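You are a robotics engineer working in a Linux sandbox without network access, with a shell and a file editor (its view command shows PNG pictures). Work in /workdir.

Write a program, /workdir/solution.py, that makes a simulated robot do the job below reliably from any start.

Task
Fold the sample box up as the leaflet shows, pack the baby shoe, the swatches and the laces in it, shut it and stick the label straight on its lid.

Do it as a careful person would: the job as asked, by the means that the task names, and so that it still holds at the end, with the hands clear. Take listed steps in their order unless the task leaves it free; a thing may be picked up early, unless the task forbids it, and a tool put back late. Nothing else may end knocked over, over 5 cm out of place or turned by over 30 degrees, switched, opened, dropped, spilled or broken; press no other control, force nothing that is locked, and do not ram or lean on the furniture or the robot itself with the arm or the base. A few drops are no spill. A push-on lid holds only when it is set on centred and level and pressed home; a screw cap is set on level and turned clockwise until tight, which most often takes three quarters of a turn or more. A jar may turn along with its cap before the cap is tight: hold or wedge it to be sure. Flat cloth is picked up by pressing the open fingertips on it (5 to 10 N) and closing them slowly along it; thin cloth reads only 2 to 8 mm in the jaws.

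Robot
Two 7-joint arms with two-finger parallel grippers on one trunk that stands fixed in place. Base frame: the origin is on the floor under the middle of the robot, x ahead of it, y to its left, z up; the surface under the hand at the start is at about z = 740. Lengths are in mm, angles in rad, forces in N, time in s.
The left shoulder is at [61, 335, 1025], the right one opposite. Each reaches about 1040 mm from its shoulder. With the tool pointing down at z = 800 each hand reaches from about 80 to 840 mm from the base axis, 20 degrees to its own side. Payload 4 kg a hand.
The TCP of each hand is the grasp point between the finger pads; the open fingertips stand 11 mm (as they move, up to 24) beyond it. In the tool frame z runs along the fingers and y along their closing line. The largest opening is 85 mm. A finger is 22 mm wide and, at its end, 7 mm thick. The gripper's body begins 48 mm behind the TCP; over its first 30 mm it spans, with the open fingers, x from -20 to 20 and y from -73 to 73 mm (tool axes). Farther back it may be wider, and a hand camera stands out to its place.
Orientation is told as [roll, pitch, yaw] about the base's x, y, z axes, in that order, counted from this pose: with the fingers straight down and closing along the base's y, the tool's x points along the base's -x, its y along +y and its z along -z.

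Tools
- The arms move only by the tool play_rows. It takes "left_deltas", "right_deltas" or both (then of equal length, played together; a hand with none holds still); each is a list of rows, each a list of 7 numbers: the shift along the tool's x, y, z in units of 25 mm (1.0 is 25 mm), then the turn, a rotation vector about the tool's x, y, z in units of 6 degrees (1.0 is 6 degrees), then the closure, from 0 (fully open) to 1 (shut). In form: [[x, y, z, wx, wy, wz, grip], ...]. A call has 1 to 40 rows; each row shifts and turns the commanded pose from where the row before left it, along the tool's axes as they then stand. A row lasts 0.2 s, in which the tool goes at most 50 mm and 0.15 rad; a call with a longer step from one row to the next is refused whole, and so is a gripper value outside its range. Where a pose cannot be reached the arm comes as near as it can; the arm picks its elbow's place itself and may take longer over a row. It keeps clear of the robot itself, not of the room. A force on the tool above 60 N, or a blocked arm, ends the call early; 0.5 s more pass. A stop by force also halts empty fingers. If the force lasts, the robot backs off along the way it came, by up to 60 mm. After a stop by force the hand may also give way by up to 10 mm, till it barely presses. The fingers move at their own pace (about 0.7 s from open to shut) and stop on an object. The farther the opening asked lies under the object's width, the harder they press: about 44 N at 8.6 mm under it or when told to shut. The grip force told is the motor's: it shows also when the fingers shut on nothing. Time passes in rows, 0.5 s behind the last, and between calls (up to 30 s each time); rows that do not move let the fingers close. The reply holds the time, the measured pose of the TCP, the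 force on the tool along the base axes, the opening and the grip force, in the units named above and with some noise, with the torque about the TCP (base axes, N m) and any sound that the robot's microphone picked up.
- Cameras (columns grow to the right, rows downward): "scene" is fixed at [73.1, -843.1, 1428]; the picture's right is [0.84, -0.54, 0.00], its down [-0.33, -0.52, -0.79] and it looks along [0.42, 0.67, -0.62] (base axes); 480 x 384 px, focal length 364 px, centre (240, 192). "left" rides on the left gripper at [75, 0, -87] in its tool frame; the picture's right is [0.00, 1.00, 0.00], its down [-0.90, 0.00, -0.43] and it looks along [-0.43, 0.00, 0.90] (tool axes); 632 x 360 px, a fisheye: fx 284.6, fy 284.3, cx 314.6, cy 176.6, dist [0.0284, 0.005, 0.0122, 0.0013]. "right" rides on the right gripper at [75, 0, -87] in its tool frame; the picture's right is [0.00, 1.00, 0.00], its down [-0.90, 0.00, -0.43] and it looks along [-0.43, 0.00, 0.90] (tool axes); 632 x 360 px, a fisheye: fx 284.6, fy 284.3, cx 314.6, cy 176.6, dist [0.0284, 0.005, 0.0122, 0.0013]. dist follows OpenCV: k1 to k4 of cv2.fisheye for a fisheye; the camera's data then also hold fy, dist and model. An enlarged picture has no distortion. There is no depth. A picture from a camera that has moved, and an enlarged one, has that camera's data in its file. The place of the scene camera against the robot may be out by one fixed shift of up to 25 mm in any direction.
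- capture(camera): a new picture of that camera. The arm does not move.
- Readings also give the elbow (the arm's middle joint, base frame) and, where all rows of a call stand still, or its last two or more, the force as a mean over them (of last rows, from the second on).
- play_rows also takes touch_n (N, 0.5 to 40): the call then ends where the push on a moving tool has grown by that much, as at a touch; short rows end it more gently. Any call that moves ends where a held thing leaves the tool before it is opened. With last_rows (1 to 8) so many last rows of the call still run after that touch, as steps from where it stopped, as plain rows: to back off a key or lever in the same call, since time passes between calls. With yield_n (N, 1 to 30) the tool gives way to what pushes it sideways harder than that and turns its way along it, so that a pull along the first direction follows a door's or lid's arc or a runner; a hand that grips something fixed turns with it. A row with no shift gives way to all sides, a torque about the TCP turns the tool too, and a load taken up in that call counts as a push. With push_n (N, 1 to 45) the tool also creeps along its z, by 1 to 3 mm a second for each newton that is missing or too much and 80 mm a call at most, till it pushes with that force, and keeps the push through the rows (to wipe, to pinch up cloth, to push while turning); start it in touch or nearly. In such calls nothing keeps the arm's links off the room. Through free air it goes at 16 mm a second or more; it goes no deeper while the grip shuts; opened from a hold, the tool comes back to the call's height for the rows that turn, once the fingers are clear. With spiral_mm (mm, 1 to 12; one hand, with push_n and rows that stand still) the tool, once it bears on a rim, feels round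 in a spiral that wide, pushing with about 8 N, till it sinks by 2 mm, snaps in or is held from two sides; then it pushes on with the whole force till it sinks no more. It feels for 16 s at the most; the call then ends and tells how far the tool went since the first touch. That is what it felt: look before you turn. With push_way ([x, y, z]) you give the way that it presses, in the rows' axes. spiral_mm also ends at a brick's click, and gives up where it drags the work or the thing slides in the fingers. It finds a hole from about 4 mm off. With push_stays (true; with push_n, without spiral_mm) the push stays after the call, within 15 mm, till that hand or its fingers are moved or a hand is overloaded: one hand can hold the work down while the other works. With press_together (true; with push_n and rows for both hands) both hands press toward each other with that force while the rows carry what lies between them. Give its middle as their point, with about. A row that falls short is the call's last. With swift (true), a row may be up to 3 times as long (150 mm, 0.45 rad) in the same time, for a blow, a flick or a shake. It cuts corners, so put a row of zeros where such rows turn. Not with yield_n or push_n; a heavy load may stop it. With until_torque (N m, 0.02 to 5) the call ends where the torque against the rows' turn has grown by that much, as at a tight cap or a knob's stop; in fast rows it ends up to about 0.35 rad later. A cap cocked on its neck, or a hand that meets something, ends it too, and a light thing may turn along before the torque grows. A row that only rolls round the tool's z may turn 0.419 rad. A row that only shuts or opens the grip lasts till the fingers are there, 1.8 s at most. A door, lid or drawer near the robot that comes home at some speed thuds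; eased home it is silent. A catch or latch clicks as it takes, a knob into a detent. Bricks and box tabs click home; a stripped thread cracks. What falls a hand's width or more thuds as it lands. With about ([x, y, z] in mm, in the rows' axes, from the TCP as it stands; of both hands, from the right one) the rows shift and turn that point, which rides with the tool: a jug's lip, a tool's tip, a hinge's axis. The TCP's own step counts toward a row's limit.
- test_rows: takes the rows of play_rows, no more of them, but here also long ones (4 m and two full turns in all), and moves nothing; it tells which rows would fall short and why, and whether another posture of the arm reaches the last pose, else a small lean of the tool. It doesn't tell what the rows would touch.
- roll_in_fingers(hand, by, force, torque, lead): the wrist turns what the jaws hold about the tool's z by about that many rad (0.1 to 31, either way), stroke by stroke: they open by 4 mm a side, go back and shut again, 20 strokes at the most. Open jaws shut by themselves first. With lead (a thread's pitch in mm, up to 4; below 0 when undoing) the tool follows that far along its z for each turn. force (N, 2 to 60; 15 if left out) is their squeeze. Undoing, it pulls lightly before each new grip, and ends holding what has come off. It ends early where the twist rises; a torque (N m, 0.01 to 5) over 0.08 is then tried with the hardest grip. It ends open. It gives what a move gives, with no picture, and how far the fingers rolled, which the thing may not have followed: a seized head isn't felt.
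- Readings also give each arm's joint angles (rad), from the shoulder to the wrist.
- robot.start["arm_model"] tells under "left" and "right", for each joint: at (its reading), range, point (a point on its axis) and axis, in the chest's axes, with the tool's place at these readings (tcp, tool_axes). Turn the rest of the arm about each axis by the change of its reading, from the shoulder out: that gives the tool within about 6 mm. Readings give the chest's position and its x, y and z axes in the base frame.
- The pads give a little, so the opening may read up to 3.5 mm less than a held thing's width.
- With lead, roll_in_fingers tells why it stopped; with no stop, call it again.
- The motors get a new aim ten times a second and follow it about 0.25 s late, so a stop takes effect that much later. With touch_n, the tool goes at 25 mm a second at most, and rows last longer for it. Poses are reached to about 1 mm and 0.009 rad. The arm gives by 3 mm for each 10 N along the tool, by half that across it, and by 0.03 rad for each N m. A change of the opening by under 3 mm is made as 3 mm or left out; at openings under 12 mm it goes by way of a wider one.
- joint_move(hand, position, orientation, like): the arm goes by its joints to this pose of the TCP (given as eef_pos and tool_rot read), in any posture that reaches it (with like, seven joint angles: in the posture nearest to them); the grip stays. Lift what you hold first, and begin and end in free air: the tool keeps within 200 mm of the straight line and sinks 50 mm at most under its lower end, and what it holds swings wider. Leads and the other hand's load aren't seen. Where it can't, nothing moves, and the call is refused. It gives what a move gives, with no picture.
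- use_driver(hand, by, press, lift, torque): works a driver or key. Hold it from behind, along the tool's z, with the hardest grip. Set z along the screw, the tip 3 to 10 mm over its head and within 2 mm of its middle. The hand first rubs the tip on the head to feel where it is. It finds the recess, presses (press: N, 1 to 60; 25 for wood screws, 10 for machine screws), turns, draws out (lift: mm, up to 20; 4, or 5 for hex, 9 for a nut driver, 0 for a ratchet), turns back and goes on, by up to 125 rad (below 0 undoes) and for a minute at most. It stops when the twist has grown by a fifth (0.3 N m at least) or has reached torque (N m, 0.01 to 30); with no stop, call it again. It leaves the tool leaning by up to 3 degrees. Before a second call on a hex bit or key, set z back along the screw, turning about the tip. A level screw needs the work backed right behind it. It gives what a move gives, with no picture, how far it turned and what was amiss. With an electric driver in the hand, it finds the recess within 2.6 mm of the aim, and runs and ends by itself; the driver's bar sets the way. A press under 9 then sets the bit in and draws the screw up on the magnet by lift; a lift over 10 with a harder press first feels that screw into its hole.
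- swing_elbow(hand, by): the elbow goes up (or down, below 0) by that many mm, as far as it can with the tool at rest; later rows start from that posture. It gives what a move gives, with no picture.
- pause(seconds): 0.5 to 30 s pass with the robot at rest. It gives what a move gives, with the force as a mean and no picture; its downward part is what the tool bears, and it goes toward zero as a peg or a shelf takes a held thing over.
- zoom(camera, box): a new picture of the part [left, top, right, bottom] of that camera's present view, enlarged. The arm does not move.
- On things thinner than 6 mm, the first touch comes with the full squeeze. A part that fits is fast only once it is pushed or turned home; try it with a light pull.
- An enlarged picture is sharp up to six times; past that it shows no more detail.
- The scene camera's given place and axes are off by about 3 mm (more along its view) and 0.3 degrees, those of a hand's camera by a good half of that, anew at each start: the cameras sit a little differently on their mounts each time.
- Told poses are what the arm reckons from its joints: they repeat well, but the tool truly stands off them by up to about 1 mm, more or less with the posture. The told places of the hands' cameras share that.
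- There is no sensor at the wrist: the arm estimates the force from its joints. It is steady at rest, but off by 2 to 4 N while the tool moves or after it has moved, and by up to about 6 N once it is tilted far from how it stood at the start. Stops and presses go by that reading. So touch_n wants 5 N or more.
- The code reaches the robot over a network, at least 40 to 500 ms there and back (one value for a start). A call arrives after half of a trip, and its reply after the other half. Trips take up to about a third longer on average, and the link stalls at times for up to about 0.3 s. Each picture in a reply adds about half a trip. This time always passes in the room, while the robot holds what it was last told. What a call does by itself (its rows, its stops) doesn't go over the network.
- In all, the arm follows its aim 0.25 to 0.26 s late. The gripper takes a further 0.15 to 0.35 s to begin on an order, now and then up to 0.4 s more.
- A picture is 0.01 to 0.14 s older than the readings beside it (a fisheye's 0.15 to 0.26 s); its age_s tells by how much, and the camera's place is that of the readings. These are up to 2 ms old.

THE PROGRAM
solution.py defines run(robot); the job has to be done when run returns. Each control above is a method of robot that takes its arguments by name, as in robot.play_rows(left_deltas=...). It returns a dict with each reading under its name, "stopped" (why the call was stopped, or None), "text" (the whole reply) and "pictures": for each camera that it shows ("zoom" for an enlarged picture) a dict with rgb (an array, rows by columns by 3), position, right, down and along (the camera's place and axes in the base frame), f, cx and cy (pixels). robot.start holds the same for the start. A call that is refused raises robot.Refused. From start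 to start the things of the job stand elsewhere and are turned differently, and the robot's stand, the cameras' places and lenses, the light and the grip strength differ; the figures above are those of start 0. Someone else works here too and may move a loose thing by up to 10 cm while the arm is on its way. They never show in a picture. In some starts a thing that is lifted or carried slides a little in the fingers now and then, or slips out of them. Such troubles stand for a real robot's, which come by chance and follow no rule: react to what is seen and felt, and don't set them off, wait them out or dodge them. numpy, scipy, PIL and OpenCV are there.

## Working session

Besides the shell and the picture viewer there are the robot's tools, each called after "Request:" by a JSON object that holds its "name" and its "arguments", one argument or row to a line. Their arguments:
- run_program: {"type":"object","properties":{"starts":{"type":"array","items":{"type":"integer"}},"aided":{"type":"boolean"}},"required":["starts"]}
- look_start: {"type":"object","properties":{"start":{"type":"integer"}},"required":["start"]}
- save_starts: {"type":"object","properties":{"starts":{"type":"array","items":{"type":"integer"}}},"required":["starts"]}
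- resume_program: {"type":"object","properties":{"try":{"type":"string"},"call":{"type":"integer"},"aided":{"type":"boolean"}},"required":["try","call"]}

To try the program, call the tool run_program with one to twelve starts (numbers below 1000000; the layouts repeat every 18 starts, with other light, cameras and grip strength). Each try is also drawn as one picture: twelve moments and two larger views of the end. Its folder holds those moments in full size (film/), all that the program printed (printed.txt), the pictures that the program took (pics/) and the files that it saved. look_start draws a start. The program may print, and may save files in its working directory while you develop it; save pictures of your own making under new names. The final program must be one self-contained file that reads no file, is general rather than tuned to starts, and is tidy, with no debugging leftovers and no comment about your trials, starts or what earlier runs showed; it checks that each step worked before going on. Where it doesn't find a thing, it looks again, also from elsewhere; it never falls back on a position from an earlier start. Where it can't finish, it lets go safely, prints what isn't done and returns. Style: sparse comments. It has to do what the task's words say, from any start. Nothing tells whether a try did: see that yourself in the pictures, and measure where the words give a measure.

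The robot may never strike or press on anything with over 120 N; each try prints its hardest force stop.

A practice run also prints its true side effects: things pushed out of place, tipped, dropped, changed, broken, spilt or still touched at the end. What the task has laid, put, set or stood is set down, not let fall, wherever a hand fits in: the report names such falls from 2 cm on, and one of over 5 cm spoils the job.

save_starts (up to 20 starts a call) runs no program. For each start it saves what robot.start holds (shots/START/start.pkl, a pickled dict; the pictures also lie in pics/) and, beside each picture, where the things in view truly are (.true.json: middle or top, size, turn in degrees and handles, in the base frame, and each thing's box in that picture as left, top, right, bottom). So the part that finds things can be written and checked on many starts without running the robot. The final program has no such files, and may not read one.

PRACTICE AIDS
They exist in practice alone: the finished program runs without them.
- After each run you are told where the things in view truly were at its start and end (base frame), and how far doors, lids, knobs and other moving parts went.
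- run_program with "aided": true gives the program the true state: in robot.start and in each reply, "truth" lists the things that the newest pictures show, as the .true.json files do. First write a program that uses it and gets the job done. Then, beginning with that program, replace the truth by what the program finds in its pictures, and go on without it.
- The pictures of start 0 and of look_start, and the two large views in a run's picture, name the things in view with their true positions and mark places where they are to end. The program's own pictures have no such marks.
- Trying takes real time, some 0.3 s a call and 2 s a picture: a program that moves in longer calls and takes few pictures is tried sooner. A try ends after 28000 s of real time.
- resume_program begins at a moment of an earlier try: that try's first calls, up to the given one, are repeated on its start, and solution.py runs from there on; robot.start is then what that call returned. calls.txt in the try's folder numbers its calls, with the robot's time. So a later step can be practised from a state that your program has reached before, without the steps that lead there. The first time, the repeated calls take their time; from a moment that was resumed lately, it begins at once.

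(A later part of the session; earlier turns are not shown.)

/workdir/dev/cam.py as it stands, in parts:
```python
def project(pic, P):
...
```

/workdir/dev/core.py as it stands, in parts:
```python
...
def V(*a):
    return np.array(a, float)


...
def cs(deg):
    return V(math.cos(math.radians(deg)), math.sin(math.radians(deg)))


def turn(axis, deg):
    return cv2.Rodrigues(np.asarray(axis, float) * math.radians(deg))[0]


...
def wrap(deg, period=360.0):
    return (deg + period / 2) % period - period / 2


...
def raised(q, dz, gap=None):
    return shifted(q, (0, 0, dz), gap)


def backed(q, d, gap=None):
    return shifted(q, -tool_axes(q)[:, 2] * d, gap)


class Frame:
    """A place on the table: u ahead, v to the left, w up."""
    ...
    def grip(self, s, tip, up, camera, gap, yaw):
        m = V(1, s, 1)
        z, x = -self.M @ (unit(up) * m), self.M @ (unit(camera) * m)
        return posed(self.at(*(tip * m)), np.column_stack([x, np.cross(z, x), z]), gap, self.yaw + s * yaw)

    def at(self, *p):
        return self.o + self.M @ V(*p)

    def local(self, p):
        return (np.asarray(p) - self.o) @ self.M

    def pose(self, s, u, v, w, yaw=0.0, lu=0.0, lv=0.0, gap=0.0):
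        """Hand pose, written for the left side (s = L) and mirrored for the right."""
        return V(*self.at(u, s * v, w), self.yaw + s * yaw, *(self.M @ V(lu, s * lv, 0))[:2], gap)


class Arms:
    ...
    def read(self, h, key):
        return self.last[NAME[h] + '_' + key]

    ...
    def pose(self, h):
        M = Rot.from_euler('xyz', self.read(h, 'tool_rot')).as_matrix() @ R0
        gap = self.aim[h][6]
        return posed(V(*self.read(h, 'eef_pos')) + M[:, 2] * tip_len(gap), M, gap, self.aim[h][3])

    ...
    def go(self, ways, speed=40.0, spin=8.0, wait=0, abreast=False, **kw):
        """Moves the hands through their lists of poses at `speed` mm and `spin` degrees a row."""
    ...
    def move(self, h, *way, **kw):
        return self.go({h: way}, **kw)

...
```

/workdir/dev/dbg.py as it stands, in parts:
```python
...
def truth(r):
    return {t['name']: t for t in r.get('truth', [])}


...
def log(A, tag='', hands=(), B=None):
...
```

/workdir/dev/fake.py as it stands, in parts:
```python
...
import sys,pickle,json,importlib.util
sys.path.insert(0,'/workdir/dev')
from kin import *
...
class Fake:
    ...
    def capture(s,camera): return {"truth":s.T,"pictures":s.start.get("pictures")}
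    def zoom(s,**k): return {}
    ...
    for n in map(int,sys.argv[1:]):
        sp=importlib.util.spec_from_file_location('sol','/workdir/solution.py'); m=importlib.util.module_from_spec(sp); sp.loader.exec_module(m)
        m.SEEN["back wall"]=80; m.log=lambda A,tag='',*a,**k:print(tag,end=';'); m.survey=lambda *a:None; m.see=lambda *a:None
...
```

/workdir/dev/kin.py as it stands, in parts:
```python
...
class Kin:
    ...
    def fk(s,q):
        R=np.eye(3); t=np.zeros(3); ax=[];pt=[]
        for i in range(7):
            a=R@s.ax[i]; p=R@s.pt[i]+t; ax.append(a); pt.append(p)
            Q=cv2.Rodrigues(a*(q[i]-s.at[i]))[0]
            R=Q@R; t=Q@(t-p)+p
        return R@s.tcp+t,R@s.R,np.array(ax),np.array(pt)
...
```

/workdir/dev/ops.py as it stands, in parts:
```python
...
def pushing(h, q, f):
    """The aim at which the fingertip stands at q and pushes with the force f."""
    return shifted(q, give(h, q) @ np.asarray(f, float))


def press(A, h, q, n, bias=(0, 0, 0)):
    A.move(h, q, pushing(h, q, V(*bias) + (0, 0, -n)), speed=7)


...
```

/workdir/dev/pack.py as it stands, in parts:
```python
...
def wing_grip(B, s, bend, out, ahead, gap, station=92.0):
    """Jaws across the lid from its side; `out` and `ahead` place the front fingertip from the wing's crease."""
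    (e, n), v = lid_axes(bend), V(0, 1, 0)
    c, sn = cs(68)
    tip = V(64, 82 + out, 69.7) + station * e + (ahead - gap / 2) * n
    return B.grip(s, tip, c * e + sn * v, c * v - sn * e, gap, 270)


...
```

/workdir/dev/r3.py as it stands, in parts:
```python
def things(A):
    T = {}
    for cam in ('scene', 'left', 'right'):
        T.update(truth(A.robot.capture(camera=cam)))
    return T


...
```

Request:
{"name": "run_program", "arguments": {
  "starts": [12,10,2,16,14],
  "aided": true
}}

```text
start 12: the program ran to its end; ended at 22 s after 32 calls; force stops 0; side effects: size label is still touched; picture: runs/034_start12/film.png
truly, at the start (base frame, mm): sample box middle [532.0, 60.0, 741.0], turned -81.0 degrees; baby shoe middle [625.0, -255.0, 762.0], turned -11.0 degrees; sample box inside top [536.0, 60.0, 743.0], turned -81.0 degrees; swatches middle [333.0, -173.0, 748.0], turned 163.0 degrees; laces middle [340.0, 398.0, 749.0], turned -23.0 degrees; label middle [623.0, 323.0, 815.0], turned -94.0 degrees; label feeder middle [660.0, 321.0, 777.0], turned -94.0 degrees; sample box left inner wall middle [500.0, 259.0, 741.0], turned to 0.0 degrees (shut 90.0, open 0.0); sample box left wall top middle [506.0, 222.0, 741.0], turned to 0.0 degrees (shut 90.0, open 0.0); sample box left outer wall middle [512.0, 186.0, 741.0], turned to 0.0 degrees (shut 90.0, open 0.0); sample box right wall top middle [559.0, -103.0, 741.0], turned to 0.0 degrees (shut 90.0, open 0.0); sample box left back ear middle [609.0, 192.0, 741.0], turned to 0.0 degrees (shut 90.0, open 0.0); sample box right inner wall middle [565.0, -139.0, 741.0], turned to 0.0 degrees (shut 90.0, open 0.0); sample box right outer wall middle [553.0,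 -66.0, 741.0], turned to 0.0 degrees (shut 90.0, open 0.0); sample box right front ear middle [456.0, -73.0, 741.0], turned to -0.0 degrees (shut 90.0, open 0.0); sample box right back ear middle [647.0, -42.0, 741.0], turned to 0.0 degrees (shut 90.0, open 0.0)
truly, at the end (base frame, mm): sample box middle [532.0, 60.0, 741.0], turned -81.0 degrees; baby shoe middle [625.0, -255.0, 762.0], turned -11.0 degrees; sample box inside top [536.0, 60.0, 743.0], turned -81.0 degrees; swatches middle [333.0, -173.0, 748.0], turned 163.0 degrees; laces middle [340.0, 398.0, 749.0], turned -23.0 degrees; label middle [615.0, 321.0, 838.0], turned -95.0 degrees; label feeder middle [660.0, 321.0, 777.0], turned -93.0 degrees; sample box left outer wall middle [512.0, 186.0, 741.0], turned to 0.0 degrees (shut 90.0, open 0.0); sample box back wall middle [629.0, 75.0, 741.0], turned to -0.0 degrees (shut 90.0, open 0.0); sample box left back ear middle [609.0, 192.0, 741.0], turned to 0.0 degrees (shut 90.0, open 0.0); sample box left wall top middle [506.0, 222.0, 741.0], turned to 0.0 degrees (shut 90.0, open 0.0); sample box front wall middle [436.0, 44.0, 741.0], turned to 0.0 degrees (shut 90.0, open 0.0); sample box left front ear middle [418.0, 162.0, 741.0], turned to -0.0 degrees (shut 90.0, open 0.0); sample box left inner wall middle [500.0, 259.0, 741.0], turned to 0.0 degrees (shut 90.0, open 0.0); sample box left lid wing middle [708.0, 197.0, 741.0], turned to 0.0 degrees (shut 90.0, open 0.0); sample box lid middle [724.0, 91.0, 741.0], turned to -0.0 degrees (shut 90.0, open 0.0)
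truly, parts that move: sample box left inner wall turns from 90 (shut) to 0 (open) degrees: 0 at the start, 0 to 0 on the way, 0 at the end; sample box left wall top turns from 90 (shut) to 0 (open) degrees: 0 at the start, 0 to 0 on the way, 0 at the end; sample box left outer wall turns from 90 (shut) to 0 (open) degrees: 0 at the start, 0 to 0 on the way, 0 at the end; sample box right wall top turns from 90 (shut) to 0 (open) degrees: 0 at the start, 0 to 0 on the way, 0 at the end; sample box left back ear turns from 90 (shut) to 0 (open) degrees: 0 at the start, 0 to 0 on the way, 0 at the end; sample box right inner wall turns from 90 (shut) to 0 (open) degrees: 0 at the start, 0 to 0 on the way, 0 at the end; sample box right outer wall turns from 90 (shut) to 0 (open) degrees: 0 at the start, 0 to 0 on the way, 0 at the end; sample box right front ear turns from 90 (shut) to 0 (open) degrees: -0 at the start, -0 to -0 on the way, -0 at the end
pinch ([0, 0, 75], 0, 0) [37, 1, 37] t8 l[-39.6 37.8 75.4] d[-0 0 -0] f[-4 -7 -0] box532,60,741,9/0
[-81. 126. -96.  89.  39.  54. 174.] [103.0, 672.0, 783.2]
(2, 0, 8, 30) ([0, 0, 82], 0, 0) [37, 1, 37] t10 l[-36.8 38.2 86.4] d[-1 -0 -3] f[-1 -7 6]
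(8, 0, 16, 60) ([0, 0, 88], 0, 0) [37, 1, 37] t12 l[-28.9 38.2 95.6] d[-3 -0 -4] f[4 -6 5]
(17, 0, 19, 90) ([0, -1, 90], 0, 0) [37, 1, 37] t14 l[-16.9 38.8 98.4] d[-6 -1 -4] f[7 -3 5]
(17, 0, 23, 90) ([0, -1, 90], 0, 0) [37, 1, 37] t16 l[-16.9 39.0 98.7] d[-6 -1 -0] f[8 -3 -1]
(17, 0, 27, 90) ([-7, -1, 92], 0, 4) [37, 1, 37] t17 l[-22.9 38.1 102.2] d[-0 -0 0] f[-1 -4 0]
(17, 0, 31, 90) ([-7, -2, 94], 0, 12) [37, 1, 37] t19 l[-23.2 38.0 106.4] d[0 0 -0] f[-1 -3 -2]
(17, 0, 35, 90) ([-7, -2, 96], 0, 17) [37, 1, 37] t20 l[-22.9 37.9 110.4] d[-0 0 -0] f[-1 -3 -1]
(17, 0, 40, 90) ([-8, -3, 98], -1, 21) [37, 1, 37] t22 l[-23.0 37.8 115.4] d[-0 0 -0] f[-0 -3 -1]
[-51.  82. -73.  58.  19.  84.  98.] [312.1, 661.0, 1091.1]

start 10: the program ran to its end; ended at 30 s after 32 calls; force stops 0; side effects: size label is still touched; picture: runs/034_start10/film.png
truly, at the start (base frame, mm): sample box middle [495.0, 68.0, 741.0], turned -116.0 degrees; baby shoe middle [697.0, -179.0, 762.0], turned 101.0 degrees; sample box inside top [498.0, 67.0, 743.0], turned -116.0 degrees; swatches middle [521.0, -162.0, 748.0], turned 102.0 degrees; laces middle [463.0, 332.0, 749.0], turned -10.0 degrees; label middle [657.0, 386.0, 815.0], turned -115.0 degrees; sample box right wall top middle [423.0, -80.0, 741.0], turned to 0.0 degrees (shut 90.0, open 0.0); sample box right inner wall middle [407.0, -113.0, 741.0], turned to 0.0 degrees (shut 90.0, open 0.0); sample box right outer wall middle [439.0, -47.0, 741.0], turned to 0.0 degrees (shut 90.0, open 0.0); sample box right back ear middle [530.0, -81.0, 741.0], turned to 0.0 degrees (shut 90.0, open 0.0); sample box right front ear middle [356.0, 3.0, 741.0], turned to -0.0 degrees (shut 90.0, open 0.0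); sample box left front ear middle [459.0, 217.0, 741.0], turned to -0.0 degrees (shut 90.0, open 0.0); sample box right lid wing middle [624.0, -113.0, 741.0], turned to 0.0 degrees (shut 90.0, open 0.0); sample box back wall middle [583.0, 26.0, 741.0], turned to -0.0 degrees (shut 90.0, open 0.0); sample box left inner wall middle [583.0, 250.0, 741.0], turned to 0.0 degrees (shut 90.0, open 0.0); sample box left wall top middle [567.0, 217.0, 741.0], turned to 0.0 degrees (shut 90.0, open 0.0)
truly, at the end (base frame, mm): sample box middle [495.0, 68.0, 741.0], turned -116.0 degrees; baby shoe middle [697.0, -179.0, 762.0], turned 101.0 degrees; sample box inside top [498.0, 67.0, 743.0], turned -116.0 degrees; swatches middle [521.0, -162.0, 748.0], turned 102.0 degrees; laces middle [463.0, 332.0, 749.0], turned -10.0 degrees; label middle [665.0, 381.0, 841.0], turned -116.0 degrees; label feeder middle [690.0, 370.0, 777.0], turned -115.0 degrees; sample box left wall top middle [567.0, 217.0, 741.0], turned to 0.0 degrees (shut 90.0, open 0.0); sample box left outer wall middle [550.0, 183.0, 741.0], turned to 0.0 degrees (shut 90.0, open 0.0); sample box left front ear middle [459.0, 217.0, 741.0], turned to -0.0 degrees (shut 90.0, open 0.0); sample box left inner wall middle [583.0, 250.0, 741.0], turned to 0.0 degrees (shut 90.0, open 0.0); sample box left back ear middle [634.0, 133.0, 741.0], turned to 0.0 degrees (shut 90.0, open 0.0); sample box front wall middle [407.0, 111.0, 741.0], turned to 0.0 degrees (shut 90.0, open 0.0); sample box back wall middle [583.0, 26.0, 741.0], turned to -0.0 degrees (shut 90.0, open 0.0); sample box left lid wing middle [717.0, 80.0, 741.0], turned to 0.0 degrees (shut 90.0, open 0.0); sample box right front ear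 middle [356.0, 3.0, 741.0], turned to -0.0 degrees (shut 90.0, open 0.0)
truly, parts that move: sample box right wall top turns from 90 (shut) to 0 (open) degrees: 0 at the start, 0 to 0 on the way, 0 at the end; sample box right inner wall turns from 90 (shut) to 0 (open) degrees: 0 at the start, 0 to 0 on the way, 0 at the end; sample box right outer wall turns from 90 (shut) to 0 (open) degrees: 0 at the start, 0 to 0 on the way, 0 at the end; sample box right back ear turns from 90 (shut) to 0 (open) degrees: 0 at the start, 0 to 0 on the way, 0 at the end; sample box right front ear turns from 90 (shut) to 0 (open) degrees: -0 at the start, -0 to -0 on the way, -0 at the end; sample box left front ear turns from 90 (shut) to 0 (open) degrees: -0 at the start, -0 to -0 on the way, -0 at the end; sample box right lid wing turns from 90 (shut) to 0 (open) degrees: 0 at the start, 0 to 0 on the way, 0 at the end; sample box back wall turns from 90 (shut) to 0 (open) degrees: -0 at the start, -0 to -0 on the way, -0 at the end
pinch ([0, 0, 75], 0, 0) [37, -1, 37] t9 l[-35.3 37.6 75.7] d[0 0 -1] f[3 4 4] box495,68,741,-26/0
[ -79.  125. -102.   82.   40.   53.  175.] [114.0, 673.1, 786.0]
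(1, 0, 6, 25) ([0, -1, 81], 0, 0) [37, -1, 37] t12 l[-33.8 37.8 83.7] d[-0 0 -2] f[1 1 5]
(5, 0, 12, 45) ([1, -2, 86], 0, 0) [37, -1, 37] t14 l[-29.6 37.8 89.8] d[-0 0 -3] f[0 3 6]
(7, 0, 17, 45) ([1, -2, 86], 0, 0) [37, -1, 37] t17 l[-29.0 37.7 90.6] d[1 0 2] f[-4 3 -4]
(9, 0, 22, 45) ([3, -2, 90], 0, 11) [37, -1, 37] t19 l[-26.4 38.4 97.7] d[0 -0 -1] f[-1 3 2]
(11, 0, 27, 45) ([5, -2, 93], 0, 15) [37, -1, 37] t22 l[-24.7 38.1 102.5] d[1 -0 -0] f[-1 4 0]
(13, 0, 32, 45) ([8, -2, 95], 0, 20) [37, -1, 37] t24 l[-22.0 38.1 107.7] d[0 -0 -1] f[0 3 0]
(15, 0, 37, 45) ([8, -2, 98], 0, 24) [37, -1, 37] t27 l[-20.4 38.7 112.8] d[0 -1 -1] f[-1 3 0]
(18, 0, 43, 45) ([9, -1, 101], -1, 29) [37, -1, 37] t29 l[-17.8 38.5 118.6] d[1 -1 -0] f[-1 4 -1]
[-66.  83. -86.  80.  41.  56. 127.] [216.9, 717.0, 1080.9]

start 2: the program ran to its end; ended at 21 s after 32 calls; force stops 0; side effects: size label is still touched; picture: runs/034_start2/film.png
truly, at the start (base frame, mm): sample box middle [400.0, 37.0, 741.0], turned -74.0 degrees; baby shoe middle [383.0, -278.0, 762.0], turned -141.0 degrees; sample box inside top [404.0, 38.0, 743.0], turned -74.0 degrees; swatches middle [564.0, -266.0, 748.0], turned -74.0 degrees; laces middle [315.0, 320.0, 749.0], turned -136.0 degrees; label middle [536.0, 310.0, 815.0], turned -62.0 degrees; sample box left back ear middle [460.0, 178.0, 741.0], turned to 0.0 degrees (shut 90.0, open 0.0); sample box left lid wing middle [558.0, 194.0, 741.0], turned to 0.0 degrees (shut 90.0, open 0.0); label feeder middle [569.0, 327.0, 777.0], turned -62.0 degrees; sample box back wall middle [494.0, 64.0, 741.0], turned to -0.0 degrees (shut 90.0, open 0.0); sample box lid middle [587.0, 90.0, 741.0], turned to -0.0 degrees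 (shut 90.0, open 0.0); sample box left outer wall middle [365.0, 159.0, 741.0], turned to 0.0 degrees (shut 90.0, open 0.0); sample box left wall top middle [355.0, 195.0, 741.0], turned to 0.0 degrees (shut 90.0, open 0.0); sample box left inner wall middle [344.0, 231.0, 741.0], turned to 0.0 degrees (shut 90.0, open 0.0); sample box tuck flap middle [676.0, 115.0, 741.0], turned to -0.0 degrees (shut 90.0, open 0.0); sample box right inner wall middle [455.0, -157.0, 741.0], turned to 0.0 degrees (shut 90.0, open 0.0)
truly, at the end (base frame, mm): sample box middle [400.0, 37.0, 741.0], turned -74.0 degrees; baby shoe middle [383.0, -278.0, 762.0], turned -141.0 degrees; sample box inside top [404.0, 38.0, 743.0], turned -74.0 degrees; swatches middle [564.0, -266.0, 748.0], turned -74.0 degrees; laces middle [315.0, 320.0, 749.0], turned -136.0 degrees; label middle [538.0, 305.0, 838.0], turned -61.0 degrees; label feeder middle [569.0, 327.0, 777.0], turned -62.0 degrees; sample box lid middle [587.0, 90.0, 741.0], turned to -0.0 degrees (shut 90.0, open 0.0); sample box back wall middle [494.0, 64.0, 741.0], turned to -0.0 degrees (shut 90.0, open 0.0); sample box tuck flap middle [676.0, 115.0, 741.0], turned to -0.0 degrees (shut 90.0, open 0.0); sample box left lid wing middle [558.0, 194.0, 741.0], turned to 0.0 degrees (shut 90.0, open 0.0); sample box right lid wing middle [617.0, -13.0, 741.0], turned to 0.0 degrees (shut 90.0, open 0.0); sample box left back ear middle [460.0, 178.0, 741.0], turned to 0.0 degrees (shut 90.0, open 0.0); sample box right back ear middle [525.0, -51.0, 741.0], turned to 0.0 degrees (shut 90.0, open 0.0); sample box left inner wall middle [344.0, 231.0, 741.0], turned to 0.0 degrees (shut 90.0, open 0.0); sample box left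 wall top middle [355.0, 195.0, 741.0], turned to 0.0 degrees (shut 90.0, open 0.0)
truly, parts that move: sample box left back ear turns from 90 (shut) to 0 (open) degrees: 0 at the start, 0 to 0 on the way, 0 at the end; sample box left lid wing turns from 90 (shut) to 0 (open) degrees: 0 at the start, 0 to 0 on the way, 0 at the end; sample box back wall turns from 90 (shut) to 0 (open) degrees: -0 at the start, -0 to -0 on the way, -0 at the end; sample box lid turns from 90 (shut) to 0 (open) degrees: -0 at the start, -0 to -0 on the way, -0 at the end; sample box left outer wall turns from 90 (shut) to 0 (open) degrees: 0 at the start, 0 to 0 on the way, 0 at the end; sample box left wall top turns from 90 (shut) to 0 (open) degrees: 0 at the start, 0 to 0 on the way, 0 at the end; sample box left inner wall turns from 90 (shut) to 0 (open) degrees: 0 at the start, 0 to 0 on the way, 0 at the end; sample box tuck flap turns from 90 (shut) to 0 (open) degrees: -0 at the start, -0 to -0 on the way, -0 at the end
pinch ([0, 0, 75], 0, 0) [37, 0, 37] t7 l[-39.8 37.3 75.5] d[-0 1 -0] f[2 3 -0] box400,37,741,16/0
[-99. 126. -81. 110.  41.  44. 173.] [-5.1, 667.8, 781.9]
(2, 0, 8, 30) ([2, -1, 82], 0, 0) [37, 0, 37] t9 l[-36.9 37.3 88.0] d[-1 1 -5] f[1 3 8]
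(8, 0, 16, 60) ([6, -3, 88], 0, 0) [37, 0, 37] t11 l[-28.3 37.3 97.3] d[-4 1 -6] f[7 -1 12]
(17, 0, 19, 90) ([7, -4, 90], 0, 0) [37, 0, 37] t13 l[-15.5 38.8 96.7] d[-8 -1 -3] f[12 0 6]
(17, 0, 23, 90) ([7, -4, 90], 0, 0) [37, 0, 37] t15 l[-15.4 39.3 96.4] d[-8 -1 2] f[11 0 -3]
(17, 0, 27, 90) ([7, -4, 91], 0, 0) [37, 0, 37] t16 l[-15.4 38.9 99.6] d[-8 -1 3] f[11 -0 -4]
(17, 0, 31, 90) ([0, -4, 94], 0, 8) [37, 0, 37] t17 l[-22.6 37.9 106.1] d[-0 0 0] f[1 2 -2]
(17, 0, 35, 90) ([-1, -5, 96], 1, 15) [37, 0, 37] t19 l[-22.9 37.6 110.4] d[-0 0 -0] f[1 2 -3]
(17, 0, 40, 90) ([-1, -5, 98], 1, 19) [37, 0, 37] t20 l[-23.1 37.4 115.5] d[0 1 -0] f[1 1 -3]
[-88.  99. -70. 108.   4.  39. 108.] [63.0, 746.0, 961.9]

start 16: the program ran to its end; ended at 35 s after 32 calls; force stops 0; side effects: size label is still touched; picture: runs/034_start16/film.png
truly, at the start (base frame, mm): sample box middle [439.0, 88.0, 741.0], turned -99.0 degrees; baby shoe middle [424.0, -257.0, 762.0], turned 57.0 degrees; sample box inside top [443.0, 87.0, 743.0], turned -99.0 degrees; swatches middle [594.0, -205.0, 748.0], turned -57.0 degrees; laces middle [503.0, 417.0, 749.0], turned -94.0 degrees; label middle [643.0, 293.0, 815.0], turned -97.0 degrees; sample box left inner wall middle [472.0, 287.0, 741.0], turned to 0.0 degrees (shut 90.0, open 0.0); label feeder middle [679.0, 289.0, 777.0], turned -97.0 degrees; sample box left wall top middle [466.0, 251.0, 741.0], turned to 0.0 degrees (shut 90.0, open 0.0); sample box right back ear middle [515.0, -45.0, 741.0], turned to 0.0 degrees (shut 90.0, open 0.0); sample box left outer wall middle [460.0, 214.0, 741.0], turned to 0.0 degrees (shut 90.0, open 0.0); sample box left back ear middle [554.0, 189.0, 741.0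], turned to 0.0 degrees (shut 90.0, open 0.0); sample box right inner wall middle [406.0, -111.0, 741.0], turned to 0.0 degrees (shut 90.0, open 0.0); sample box right lid wing middle [614.0, -50.0, 741.0], turned to 0.0 degrees (shut 90.0, open 0.0); sample box right wall top middle [412.0, -75.0, 741.0], turned to 0.0 degrees (shut 90.0, open 0.0); sample box right outer wall middle [418.0, -38.0, 741.0], turned to 0.0 degrees (shut 90.0, open 0.0)
truly, at the end (base frame, mm): sample box middle [439.0, 88.0, 741.0], turned -99.0 degrees; baby shoe middle [424.0, -257.0, 762.0], turned 57.0 degrees; sample box inside top [443.0, 87.0, 743.0], turned -99.0 degrees; swatches middle [594.0, -205.0, 748.0], turned -57.0 degrees; laces middle [512.0, 407.0, 751.0], turned -92.0 degrees; label middle [647.0, 294.0, 836.0], turned -101.0 degrees; label feeder middle [679.0, 289.0, 777.0], turned -97.0 degrees; sample box back wall middle [536.0, 72.0, 741.0], turned to -0.0 degrees (shut 90.0, open 0.0); sample box lid middle [631.0, 56.0, 741.0], turned to -0.0 degrees (shut 90.0, open 0.0); sample box left back ear middle [554.0, 189.0, 741.0], turned to 0.0 degrees (shut 90.0, open 0.0); sample box left inner wall middle [472.0, 287.0, 741.0], turned to 0.0 degrees (shut 90.0, open 0.0); sample box left lid wing middle [649.0, 162.0, 741.0], turned to 0.0 degrees (shut 90.0, open 0.0); sample box left wall top middle [466.0, 251.0, 741.0], turned to 0.0 degrees (shut 90.0, open 0.0); sample box right back ear middle [515.0, -45.0, 741.0], turned to 0.0 degrees (shut 90.0, open 0.0); sample box left outer wall middle [460.0, 214.0, 741.0], turned to 0.0 degrees (shut 90.0, open 0.0); sample box right lid wing middle [614.0, -50.0, 741.0], turned to 0.0 degrees (shut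 90.0, open 0.0)
truly, parts that move: sample box left inner wall turns from 90 (shut) to 0 (open) degrees: 0 at the start, 0 to 0 on the way, 0 at the end; sample box left wall top turns from 90 (shut) to 0 (open) degrees: 0 at the start, 0 to 0 on the way, 0 at the end; sample box right back ear turns from 90 (shut) to 0 (open) degrees: 0 at the start, 0 to 0 on the way, 0 at the end; sample box left outer wall turns from 90 (shut) to 0 (open) degrees: 0 at the start, 0 to 0 on the way, 0 at the end; sample box left back ear turns from 90 (shut) to 0 (open) degrees: 0 at the start, 0 to 0 on the way, 0 at the end; sample box right inner wall turns from 90 (shut) to 0 (open) degrees: 0 at the start, 0 to 0 on the way, 0 at the end; sample box right lid wing turns from 90 (shut) to 0 (open) degrees: 0 at the start, 0 to 0 on the way, 0 at the end; sample box right wall top turns from 90 (shut) to 0 (open) degrees: 0 at the start, 0 to 0 on the way, 0 at the end
pinch ([0, 0, 75], 0, 0) [36, 0, 37] t10 l[-39.1 37.4 76.1] d[0 1 -1] f[1 3 1] box439,88,741,-9/0
[-81. 125. -90.  98.  40.  37. 174.] [100.9, 676.0, 788.1]
(0, 0, 4, 0) ([0, 0, 76], 0, 0) [36, 0, 37] t13 l[-39.3 37.4 77.6] d[0 1 2] f[-1 2 -5]
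(0, 0, 8, 0) ([0, 0, 78], 0, 10) [36, 0, 37] t16 l[-39.2 36.8 82.4] d[0 1 1] f[2 2 -1]
(1, 0, 12, 0) ([0, 1, 82], 0, 8) [36, 0, 37] t19 l[-38.4 37.7 86.8] d[0 0 0] f[-0 1 -1]
(2, 0, 16, 0) ([1, 1, 85], -1, 12) [36, 0, 37] t22 l[-37.2 37.8 91.4] d[0 0 -0] f[0 1 -0]
(3, 0, 20, 0) ([1, 1, 87], -1, 14) [36, 0, 37] t24 l[-36.4 37.7 94.7] d[0 0 0] f[-0 0 -1]
(4, 0, 24, 0) ([2, 1, 90], -2, 16) [36, 0, 37] t27 l[-35.2 37.7 98.7] d[0 0 0] f[1 1 -0]
(5, 0, 28, 0) ([2, 1, 92], -3, 18) [36, 0, 37] t30 l[-34.9 37.9 103.0] d[1 0 0] f[1 1 -1]
(7, 0, 33, 0) ([4, 1, 96], -4, 21) [36, 0, 37] t33 l[-32.0 37.9 108.1] d[0 0 0] f[-1 -0 -0]
[-80. 121. -91.  99.  39.  35. 170.] [112.9, 689.0, 810.9]

start 14: the program ran to its end; ended at 27 s after 29 calls; force stops 0; side effects: size label is still touched; picture: runs/034_start14/film.png
truly, at the start (base frame, mm): sample box middle [499.0, 31.0, 741.0], turned -87.0 degrees; baby shoe middle [430.0, -272.0, 762.0], turned 92.0 degrees; sample box inside top [503.0, 31.0, 743.0], turned -87.0 degrees; swatches middle [657.0, -300.0, 748.0], turned 6.0 degrees; laces middle [415.0, 345.0, 749.0], turned -164.0 degrees; label middle [535.0, 404.0, 815.0], turned -80.0 degrees; sample box left inner wall middle [487.0, 232.0, 741.0], turned to 0.0 degrees (shut 90.0, open 0.0); label feeder middle [571.0, 410.0, 777.0], turned -80.0 degrees; sample box left wall top middle [489.0, 195.0, 741.0], turned to 0.0 degrees (shut 90.0, open 0.0); sample box right inner wall middle [511.0, -171.0, 741.0], turned to 0.0 degrees (shut 90.0, open 0.0); sample box right wall top middle [509.0, -134.0, 741.0], turned to 0.0 degrees (shut 90.0, open 0.0); sample box right outer wall middle [506.0, -97.0, 741.0], turned to 0.0 degrees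 (shut 90.0, open 0.0); sample box left outer wall middle [491.0, 158.0, 741.0], turned to 0.0 degrees (shut 90.0, open 0.0); sample box left back ear middle [588.0, 155.0, 741.0], turned to 0.0 degrees (shut 90.0, open 0.0); sample box right back ear middle [602.0, -82.0, 741.0], turned to 0.0 degrees (shut 90.0, open 0.0); sample box right front ear middle [409.0, -94.0, 741.0], turned to -0.0 degrees (shut 90.0, open 0.0)
truly, at the end (base frame, mm): sample box middle [499.0, 31.0, 741.0], turned -87.0 degrees; baby shoe middle [430.0, -272.0, 762.0], turned 92.0 degrees; sample box inside top [503.0, 31.0, 743.0], turned -87.0 degrees; swatches middle [657.0, -300.0, 748.0], turned 6.0 degrees; laces middle [415.0, 345.0, 749.0], turned -164.0 degrees; label middle [542.0, 403.0, 841.0], turned -81.0 degrees; label feeder middle [571.0, 410.0, 777.0], turned -80.0 degrees; sample box left wall top middle [489.0, 195.0, 741.0], turned to 0.0 degrees (shut 90.0, open 0.0); sample box left outer wall middle [491.0, 158.0, 741.0], turned to 0.0 degrees (shut 90.0, open 0.0); sample box left inner wall middle [487.0, 232.0, 741.0], turned to 0.0 degrees (shut 90.0, open 0.0); sample box left back ear middle [588.0, 155.0, 741.0], turned to 0.0 degrees (shut 90.0, open 0.0); sample box left front ear middle [395.0, 143.0, 741.0], turned to -0.0 degrees (shut 90.0, open 0.0); sample box back wall middle [597.0, 36.0, 741.0], turned to -0.0 degrees (shut 90.0, open 0.0); sample box left lid wing middle [687.0, 150.0, 741.0], turned to 0.0 degrees (shut 90.0, open 0.0); sample box front wall middle [401.0, 25.0, 741.0], turned to 0.0 degrees (shut 90.0, open 0.0); sample box lid middle [693.0, 42.0, 741.0], turned to -0.0 degrees (shut 90.0, open 0.0)
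truly, parts that move: sample box left inner wall turns from 90 (shut) to 0 (open) degrees: 0 at the start, 0 to 0 on the way, 0 at the end; sample box left wall top turns from 90 (shut) to 0 (open) degrees: 0 at the start, 0 to 0 on the way, 0 at the end; sample box right inner wall turns from 90 (shut) to 0 (open) degrees: 0 at the start, 0 to 0 on the way, 0 at the end; sample box right wall top turns from 90 (shut) to 0 (open) degrees: 0 at the start, 0 to 0 on the way, 0 at the end; sample box right outer wall turns from 90 (shut) to 0 (open) degrees: 0 at the start, 0 to 0 on the way, 0 at the end; sample box left outer wall turns from 90 (shut) to 0 (open) degrees: 0 at the start, 0 to 0 on the way, 0 at the end; sample box left back ear turns from 90 (shut) to 0 (open) degrees: 0 at the start, 0 to 0 on the way, 0 at the end; sample box right back ear turns from 90 (shut) to 0 (open) degrees: 0 at the start, 0 to 0 on the way, 0 at the end
pinch ([0, 0, 75], 0, 0) [36, 0, 37] t9 l[-39.7 37.5 75.2] d[-0 1 0] f[-4 2 2] box499,31,741,3/0
[-104.  126.  -89.  101.   40.   55.  173.] [-36.1, 659.0, 780.1]
(1, 0, 6, 10, 0, 10) ([0, -1, 80], 0, 0) [36, 0, 37] t11 l[-39.6 36.8 82.4] d[1 1 -1] f[-4 1 0]
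(2, -1, 11, 15, 0, 20) ([1, -1, 83], 0, 0) [36, 0, 37] t14 l[-39.0 35.1 87.2] d[1 2 -1] f[-6 -1 1]
(3, -2, 16, 20, 0, 30) ([1, -2, 87], 0, 0) [36, 0, 37] t16 l[-37.8 32.4 91.4] d[1 4 -0] f[-6 -3 0]
(4, -4, 21, 25, 0, 35) ([2, 1, 90], -2, 0) [36, 0, 37] t19 l[-35.8 33.9 96.2] d[-0 0 0] f[-2 2 1]
(6, -6, 26, 30, 0, 40) ([2, 2, 93], -2, 5) [36, 0, 37] t21 l[-34.0 31.6 101.5] d[0 0 -0] f[-1 2 -2]
(8, -8, 32, 30, 0, 45) ([4, 1, 97], -1, 14) [36, 0, 37] t23 l[-32.5 29.6 107.7] d[1 0 -1] f[-2 1 -1]
(10, -12, 40, 30, 0, 45) ([7, -2, 101], -2, 21) [36, 0, 37] t26 l[-30.1 25.9 116.0] d[0 0 -1] f[-1 2 -2]
[-83.  55. -74. 122.  52.  23. 113.] [90.1, 670.9, 1270.1]
```

```bash
cd /workdir; cat > dev/label.py <<'EOF'


# ---------------------------------------------------------------- label
LID = 68.6


def label_grip(G, psi, u, v, w, slope=0.0, gap=0.0):
    """Jaws level across the label's near left corner, coming in `psi` degrees from the left of straight ahead."""
    M = turn((0, 1, 0), slope)
    c, s = cs(psi)
    return G.grip(L, V(u, v, w), M @ V(-c, s, 0), M @ V(s, c, 0), gap, 220)


def reach(h, q):
    return np.linalg.norm(backed(q, 333)[:3] - (60, h * 332, 1025))


def label_angle(G):
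    return max(range(25, 91, 5), key=lambda psi: -abs(psi - 60) - abs(reach(L, label_grip(G, psi, -40, 38, 75)) - 470) ** 2 / 600)


def fetch_label(A, G, psi):
    u = -29 - 11 * cs(psi)[1] - 2
    P = lambda dw=0.0, gap=0.0: label_grip(G, psi, u, 38, 75.2 + dw, 0, gap)
    A.move(L, backed(P(90, 18), 50), backed(P(0, 18), 50))
    A.move(L, P(0, 18), speed=15)
    A.move(L, P(), wait=3)
    log(A, 'pinch %s %s' % (np.degrees(A.read(L, 'joint angles')).round(), A.read(L, 'elbow')), [L], G)
    A.move(L, P(14), speed=2, wait=2)
    log(A, 'lift', [L], G)
    A.move(L, P(40), P(110), speed=15)
    log(A, 'up', [L], G)
    return u


def dab(A, q, n):
    return [raised(q, 5), pushing(R, q, (0, 0, -n)), pushing(R, q, (0, 0, -n)), raised(q, 5)]
EOF
cat > dev/r4.py <<'EOF'


def shot(A, cam, P, r):
    res = A.robot.capture(camera=cam)
    pic = res['pictures'][cam]
    pic = {k: (np.array(v) if isinstance(v, list) else v) for k, v in pic.items()}
    c = project(pic, P)
    H, W = pic['rgb'].shape[:2]
    d = r / np.linalg.norm(P - pic['position']) * pic['f']
    try:
        A.robot.zoom(camera=cam, box=[float(max(0, c[0] - d)), float(max(0, c[1] - d)), float(min(W, c[0] + d)), float(min(H, c[1] + d))])
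    except Exception as e:
        print(e)
    return truth(res)


def run(robot):
    A = Arms(robot)
    B = Frame(461, 18, 3.5)
    G = Frame(623, 323, -4)
    psi = label_angle(G)
    print(psi)
    watch = B.pose(R, 0, 75, 150, 90, 0, 25, 40)
    A.go({R: [raised(A.aim[R], 40), watch], L: [B.pose(L, -20, 250, 200, 240, 0, 60, 18)]})
    shot(A, 'right', B.at(0, 0, LID), 110)
    u = fetch_label(A, G, psi)
    S = Frame(*B.at(2, -20, 0)[:2], B.yaw)

    def note(tag):
        t = shot(A, 'right', B.at(0, 0, LID), 110)
        log(A, '%s %s %s' % (tag, 'label' in t and (np.round(S.local(t['label']['centre'])).astype(int).tolist(), t['label']['yaw'] + 90 - B.yaw, t['label']['tilt'], t['label']['foot_top_z']),
                             'sample box lid' in t and t['sample box lid']['centre']), [L, R], S)

    P = lambda du, w, gap=0.0: label_grip(S, psi, u + du, 38, LID + w, 35, gap)
    A.move(L, P(10, 110), speed=30)
    A.move(L, P(15, 68), speed=20)
    note('hang')
    A.move(L, P(13, 52), P(9, 38), P(6, 28), speed=6)
    note('laid')
    tack = lambda u, v: S.pose(R, u, -v, LID + 2.5, 90, 0, 15)
    A.move(R, raised(tack(34, -34), 30))
    A.move(R, *dab(A, tack(34, -34), 10), *dab(A, tack(34, 0), 10), *dab(A, tack(34, 36), 10), speed=6)
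    A.move(R, watch)
    note('tacked')
    A.move(L, P(-2, 28), speed=3, wait=2)
    note('pulled')
    A.move(L, P(6, 28), speed=3, wait=2)
    q = tack(8, 12)
    A.move(R, raised(q, 30), raised(q, 10))
    press(A, R, q, 15)
    note('held')
    A.move(L, P(6, 31, 10), wait=2)
    note('open')
    for d in (5, 10, 15, 22, 40):
        A.move(L, backed(P(6, 31, 10), d), speed=3, wait=1)
        note('back %d' % d)
    A.move(L, backed(P(6, 31, 10), 120))
    A.move(R, raised(q, 30), watch)
    note('free')
    way = [p for v in (-38, -13, 13, 38) for u in (14, 0, -14) for p in dab(A, S.pose(R, u, -v, LID, 90, gap=40), 12)]
    A.move(R, raised(way[0], 30))
    A.move(R, *way, speed=10)
    A.move(R, raised(way[-1], 30), watch)
    note('end')
EOF
dev/mk.sh dev/core.py dev/cam.py dev/dbg.py dev/ops.py dev/fold.py dev/pack.py dev/label.py dev/r4.py
cat > dev/fk3.py <<'EOF'
import sys
sys.path.insert(0,'/workdir/dev')
from fake import *
import warnings; warnings.simplefilter('ignore')
sp=importlib.util.spec_from_file_location('sol','/workdir/solution.py'); m=importlib.util.module_from_spec(sp); sp.loader.exec_module(m)
m.log=lambda A,tag='',*a,**k:print(tag[:50],end=';'); m.shot=lambda *a:{}
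Fake.reply0=Fake.reply
def rep(s,t=''):
    r=s.reply0(t)
    for h in s.K: r[h+'_elbow']=s.K[h].fk(s.q[h])[3][3].round()
    return r
Fake.reply=rep
for n in range(18):
    f=Fake(n); B=Frame(461,0,0); T=things(n)['label']; G=Frame(*T['centre'][:2],wrap(T['yaw']+90))
    A=m.Arms(f); A.go({L:[B.pose(L,0,200,200,150,0,30,30),m.wing_grip(B,L,66,50,7,12)],R:[B.pose(R,-36,0,170,180)]})
    psi=m.label_angle(G); print('\n',n,psi,end=' ')
    A.go({R:[B.pose(R, 0, 75, 150, 90, 0, 25, 40)],L: [B.pose(L, -20, 250, 200, 240, 0, 60, 18)]})
    u=m.fetch_label(A,G,psi); S=Frame(*B.at(2,-20,0)[:2],0)
    A.move(L,m.label_grip(S,psi,u+10,38,178,35),m.label_grip(S,psi,u+6,38,96,35)); print(np.degrees(f.q['left']).round(),int(m.reach(L,A.aim[L])),end='')
EOF
cd dev; NEAR=20 python3 fk3.py | cut -c1-300
```

```text
 0 45 pinch [-39.  77.  -5.  91. -67.  90.  77.] [ 375. ;lift;up;[!! left SHORT 101 lim[4] q[  11   61  -15  145 -158   90   90]][  11.   61.  -16.  145. -158.   90.   91.] 201
 1 60 pinch [-47.  78.  -8.  87. -69.  88.  73.] [ 338. ;lift;up;[!! left SHORT 8 lim[4] q[  -3   64  -11  143 -126   79   88]][  -4.   65.  -12.  143. -126.   79.   89.] 251
 2 85 pinch [-53.  76.  -6. 112. -72.  82.  96.] [ 299. ;lift;up;[-10.  72.  -9. 119. -88.  79.  65.] 384
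 3 85 pinch [-41.  77.  -6. 114. -80.  82. 100.] [ 365. ;lift;up;[ -9.  71.  -7. 119. -89.  81.  65.] 384
 4 75 pinch [-57.  76.  -3. 114. -68.  83.  98.] [ 276. ;lift;up;[ -11.   69.  -11.  129. -101.   74.   75.] 328
 5 65 pinch [-57.  76.  -5. 112. -76.  84.  97.] [ 277. ;lift;up;[!! left SHORT 0 lim[4] q[  -8   66  -12  138 -117   74   85]][  -8.   66.  -13.  139. -118.   75.   86.] 275
 6 45 pinch [-32.  77.  -6.  89. -98.  82.  77.] [ 405. ;lift;up;[!! left SHORT 101 lim[4] q[  11   61  -15  145 -158   90   91]][  11.   61.  -16.  145. -158.   90.   91.] 201
 7 35 pinch [-45.  77.  -6.  87. -67.  91.  74.] [ 345. ;lift;up;[!! left SHORT 117 lim[4, 5] q[  44   53    7  145 -175   90   63] NEAR(19, 31, 28)][  45.   53.    8.  145. -175.   91.   63.] 195
 8 70 pinch [-52.  76.  -5. 113. -76.  83.  98.] [ 306. ;lift;up;[  -9.   67.  -11.  134. -109.   74.   80.] 300
 9 60 pinch [-68.  77.  -7.  89. -48.  94.  75.] [ 207. ;lift;up;[!! left SHORT 10 lim[4] q[  -8   66  -17  143 -127   74   92]][  -8.   66.  -17.  143. -128.   75.   92.] 251
 10 25 pinch [-51.  79. -11.  83. -78.  83.  70.] [ 313. ;lift;up;[!! left SHORT 137 lim[4, 5] q[  91   62   57  145 -171   69   17]][  92.   62.   57.  145. -172.   69.   18.] 214
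 11 85 pinch [-63.  77.  -2. 118. -55.  80. 102.] [ 243. ;lift;up;[-12.  72. -11. 119. -88.  76.  65.] 384
 12 55 pinch [-48.  77.  -8.  91. -74.  85.  76.] [ 332. ;lift;up;[!! left SHORT 44 lim[4] q[  -1   64  -14  145 -136   81   92]][  -1.   65.  -15.  145. -137.   81.   93.] 230
 13 55 pinch [-44.  78.  -9.  85. -50.  95.  71.] [ 354. ;lift;up;[!! left SHORT 44 lim[4] q[  -2   64  -15  145 -137   80   93]][  -2.   65.  -16.  145. -137.   81.   94.] 230
 14 60 pinch [-63.  76.  -5. 102. -68.  86.  86.] [ 239. ;lift;up;[!! left SHORT 15 lim[4] q[  -6   65  -15  143 -127   76   90]][  -6.   66.  -15.  143. -127.   76.   91.] 251
 15 60 pinch [-50.  76.  -5. 101. -75.  87.  85.] [ 321. ;lift;up;[!! left SHORT 7 lim[4] q[  -4   65  -12  143 -126   78   89]][  -4.   65.  -12.  143. -127.   79.   89.] 251
 16 55 pinch [-44.  78. -10.  87. -74.  85.  73.] [ 353. ;lift;up;[!! left SHORT 44 lim[4] q[   0   64  -14  145 -136   81   92]][  -1.   64.  -14.  145. -137.   82.   92.] 230
 17 60 pinch [-37.  78.  -7.  87. -68.  89.  73.] [ 387. ;lift;up;[!! left SHORT 8 lim[4] q[  -2   64   -9  143 -126   80   87]][  -2.   65.  -10.  143. -126.   81.   87.] 251
```

```bash
cd /workdir; python3 - <<'EOF'
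s=open('dev/label.py').read()
a=s.index('def label_angle'); b=s.index('def fetch_label')
s=s[:a]+'''def label_angle(G):
    return next((psi for psi in range(80, 25, -5) if reach(L, label_grip(G, psi, -40, 38, 75)) < 640), 25)


'''+s[b:]
open('dev/label.py','w').write(s)
EOF
dev/mk.sh dev/core.py dev/cam.py dev/dbg.py dev/ops.py dev/fold.py dev/pack.py dev/label.py dev/r4.py; cd dev; NEAR=20 python3 fk3.py | cut -c1-200
```

```text
 0 70 pinch [-40.  87. -27.  60. -36.  99.  49.] [ 377. ;lift;up;[ -17.   69.  -21.  134. -109.   65.   84.] 300
 1 80 pinch [-46.  85. -19.  61. -48.  98.  52.] [ 350. ;lift;up;[-15.  71. -14. 124. -93.  71.  70.] 356
 2 80 pinch [-55.  77.  -6. 117. -76.  81. 102.] [ 292. ;lift;up;[-11.  70. -10. 124. -94.  76.  70.] 356
 3 80 pinch [-42.  78.  -6. 119. -85.  82. 106.] [ 363. ;lift;up;[ -9.  70.  -8. 124. -95.  78.  70.] 356
 4 80 pinch [-56.  76.  -3. 109. -64.  85.  93.] [ 286. ;lift;up;[-11.  70.  -9. 124. -94.  76.  70.] 356
 5 80 pinch [-53.  76.  -5.  97. -64.  89.  82.] [ 301. ;lift;up;[-10.  70.  -9. 124. -94.  77.  70.] 356
 6 65 pinch [-31.  84.  -6.  61. -78.  91.  55.] [ 414. ;lift;up;[  -4.   65.   -8.  139. -117.   80.   83.] 275
 7 55 pinch [-46.  86. -22.  62. -44.  98.  52.] [ 346. ;lift;up;[!! left SHORT 43 lim[4] q[  -5   66  -20  145 -138   77   97]][  -6.   66.  -21.  145. -139.   77.   97.] 230
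 8 80 pinch [-50.  76.  -5. 103. -67.  86.  87.] [ 320. ;lift;up;[-10.  70.  -8. 124. -95.  77.  70.] 356
 9 80 pinch [-69.  86. -29.  69. -25. 101.  53.] [ 202. ;lift;up;[-21.  73. -22. 124. -91.  63.  71.] 356
 10 40 pinch [-48.  84. -12.  61. -65.  94.  54.] [ 334. ;lift;up;[!! left SHORT 112 lim[4, 5] q[  20   58  -13  145 -169   92   84]][  21.   58.  -14.  145. -170.   92.   85.] 195
 11 80 pinch [-66.  78.  -1. 122. -58.  78. 106.] [ 226. ;lift;up;[-13.  71. -13. 124. -94.  73.  70.] 356
 12 75 pinch [-45.  83. -13.  65. -56.  96.  56.] [ 353. ;lift;up;[ -12.   69.  -12.  129. -101.   73.   75.] 328
 13 75 pinch [-45.  88. -34.  63. -23. 102.  48.] [ 350. ;lift;up;[ -23.   73.  -26.  129. -100.   58.   78.] 328
 14 80 pinch [-59.  79.  -9.  81. -53.  95.  69.] [ 271. ;lift;up;[-13.  70. -12. 124. -94.  73.  70.] 356
 15 80 pinch [-46.  80.  -8.  78. -59.  95.  67.] [ 343. ;lift;up;[-11.  70.  -9. 124. -94.  76.  70.] 356
 16 75 pinch [-41.  85. -15.  60. -56.  97.  53.] [ 374. ;lift;up;[ -12.   69.  -12.  129. -101.   73.   75.] 328
 17 80 pinch [-36.  86. -20.  61. -46.  98.  52.] [ 396. ;lift;up;[-15.  71. -15. 124. -93.  71.  70.] 356
```

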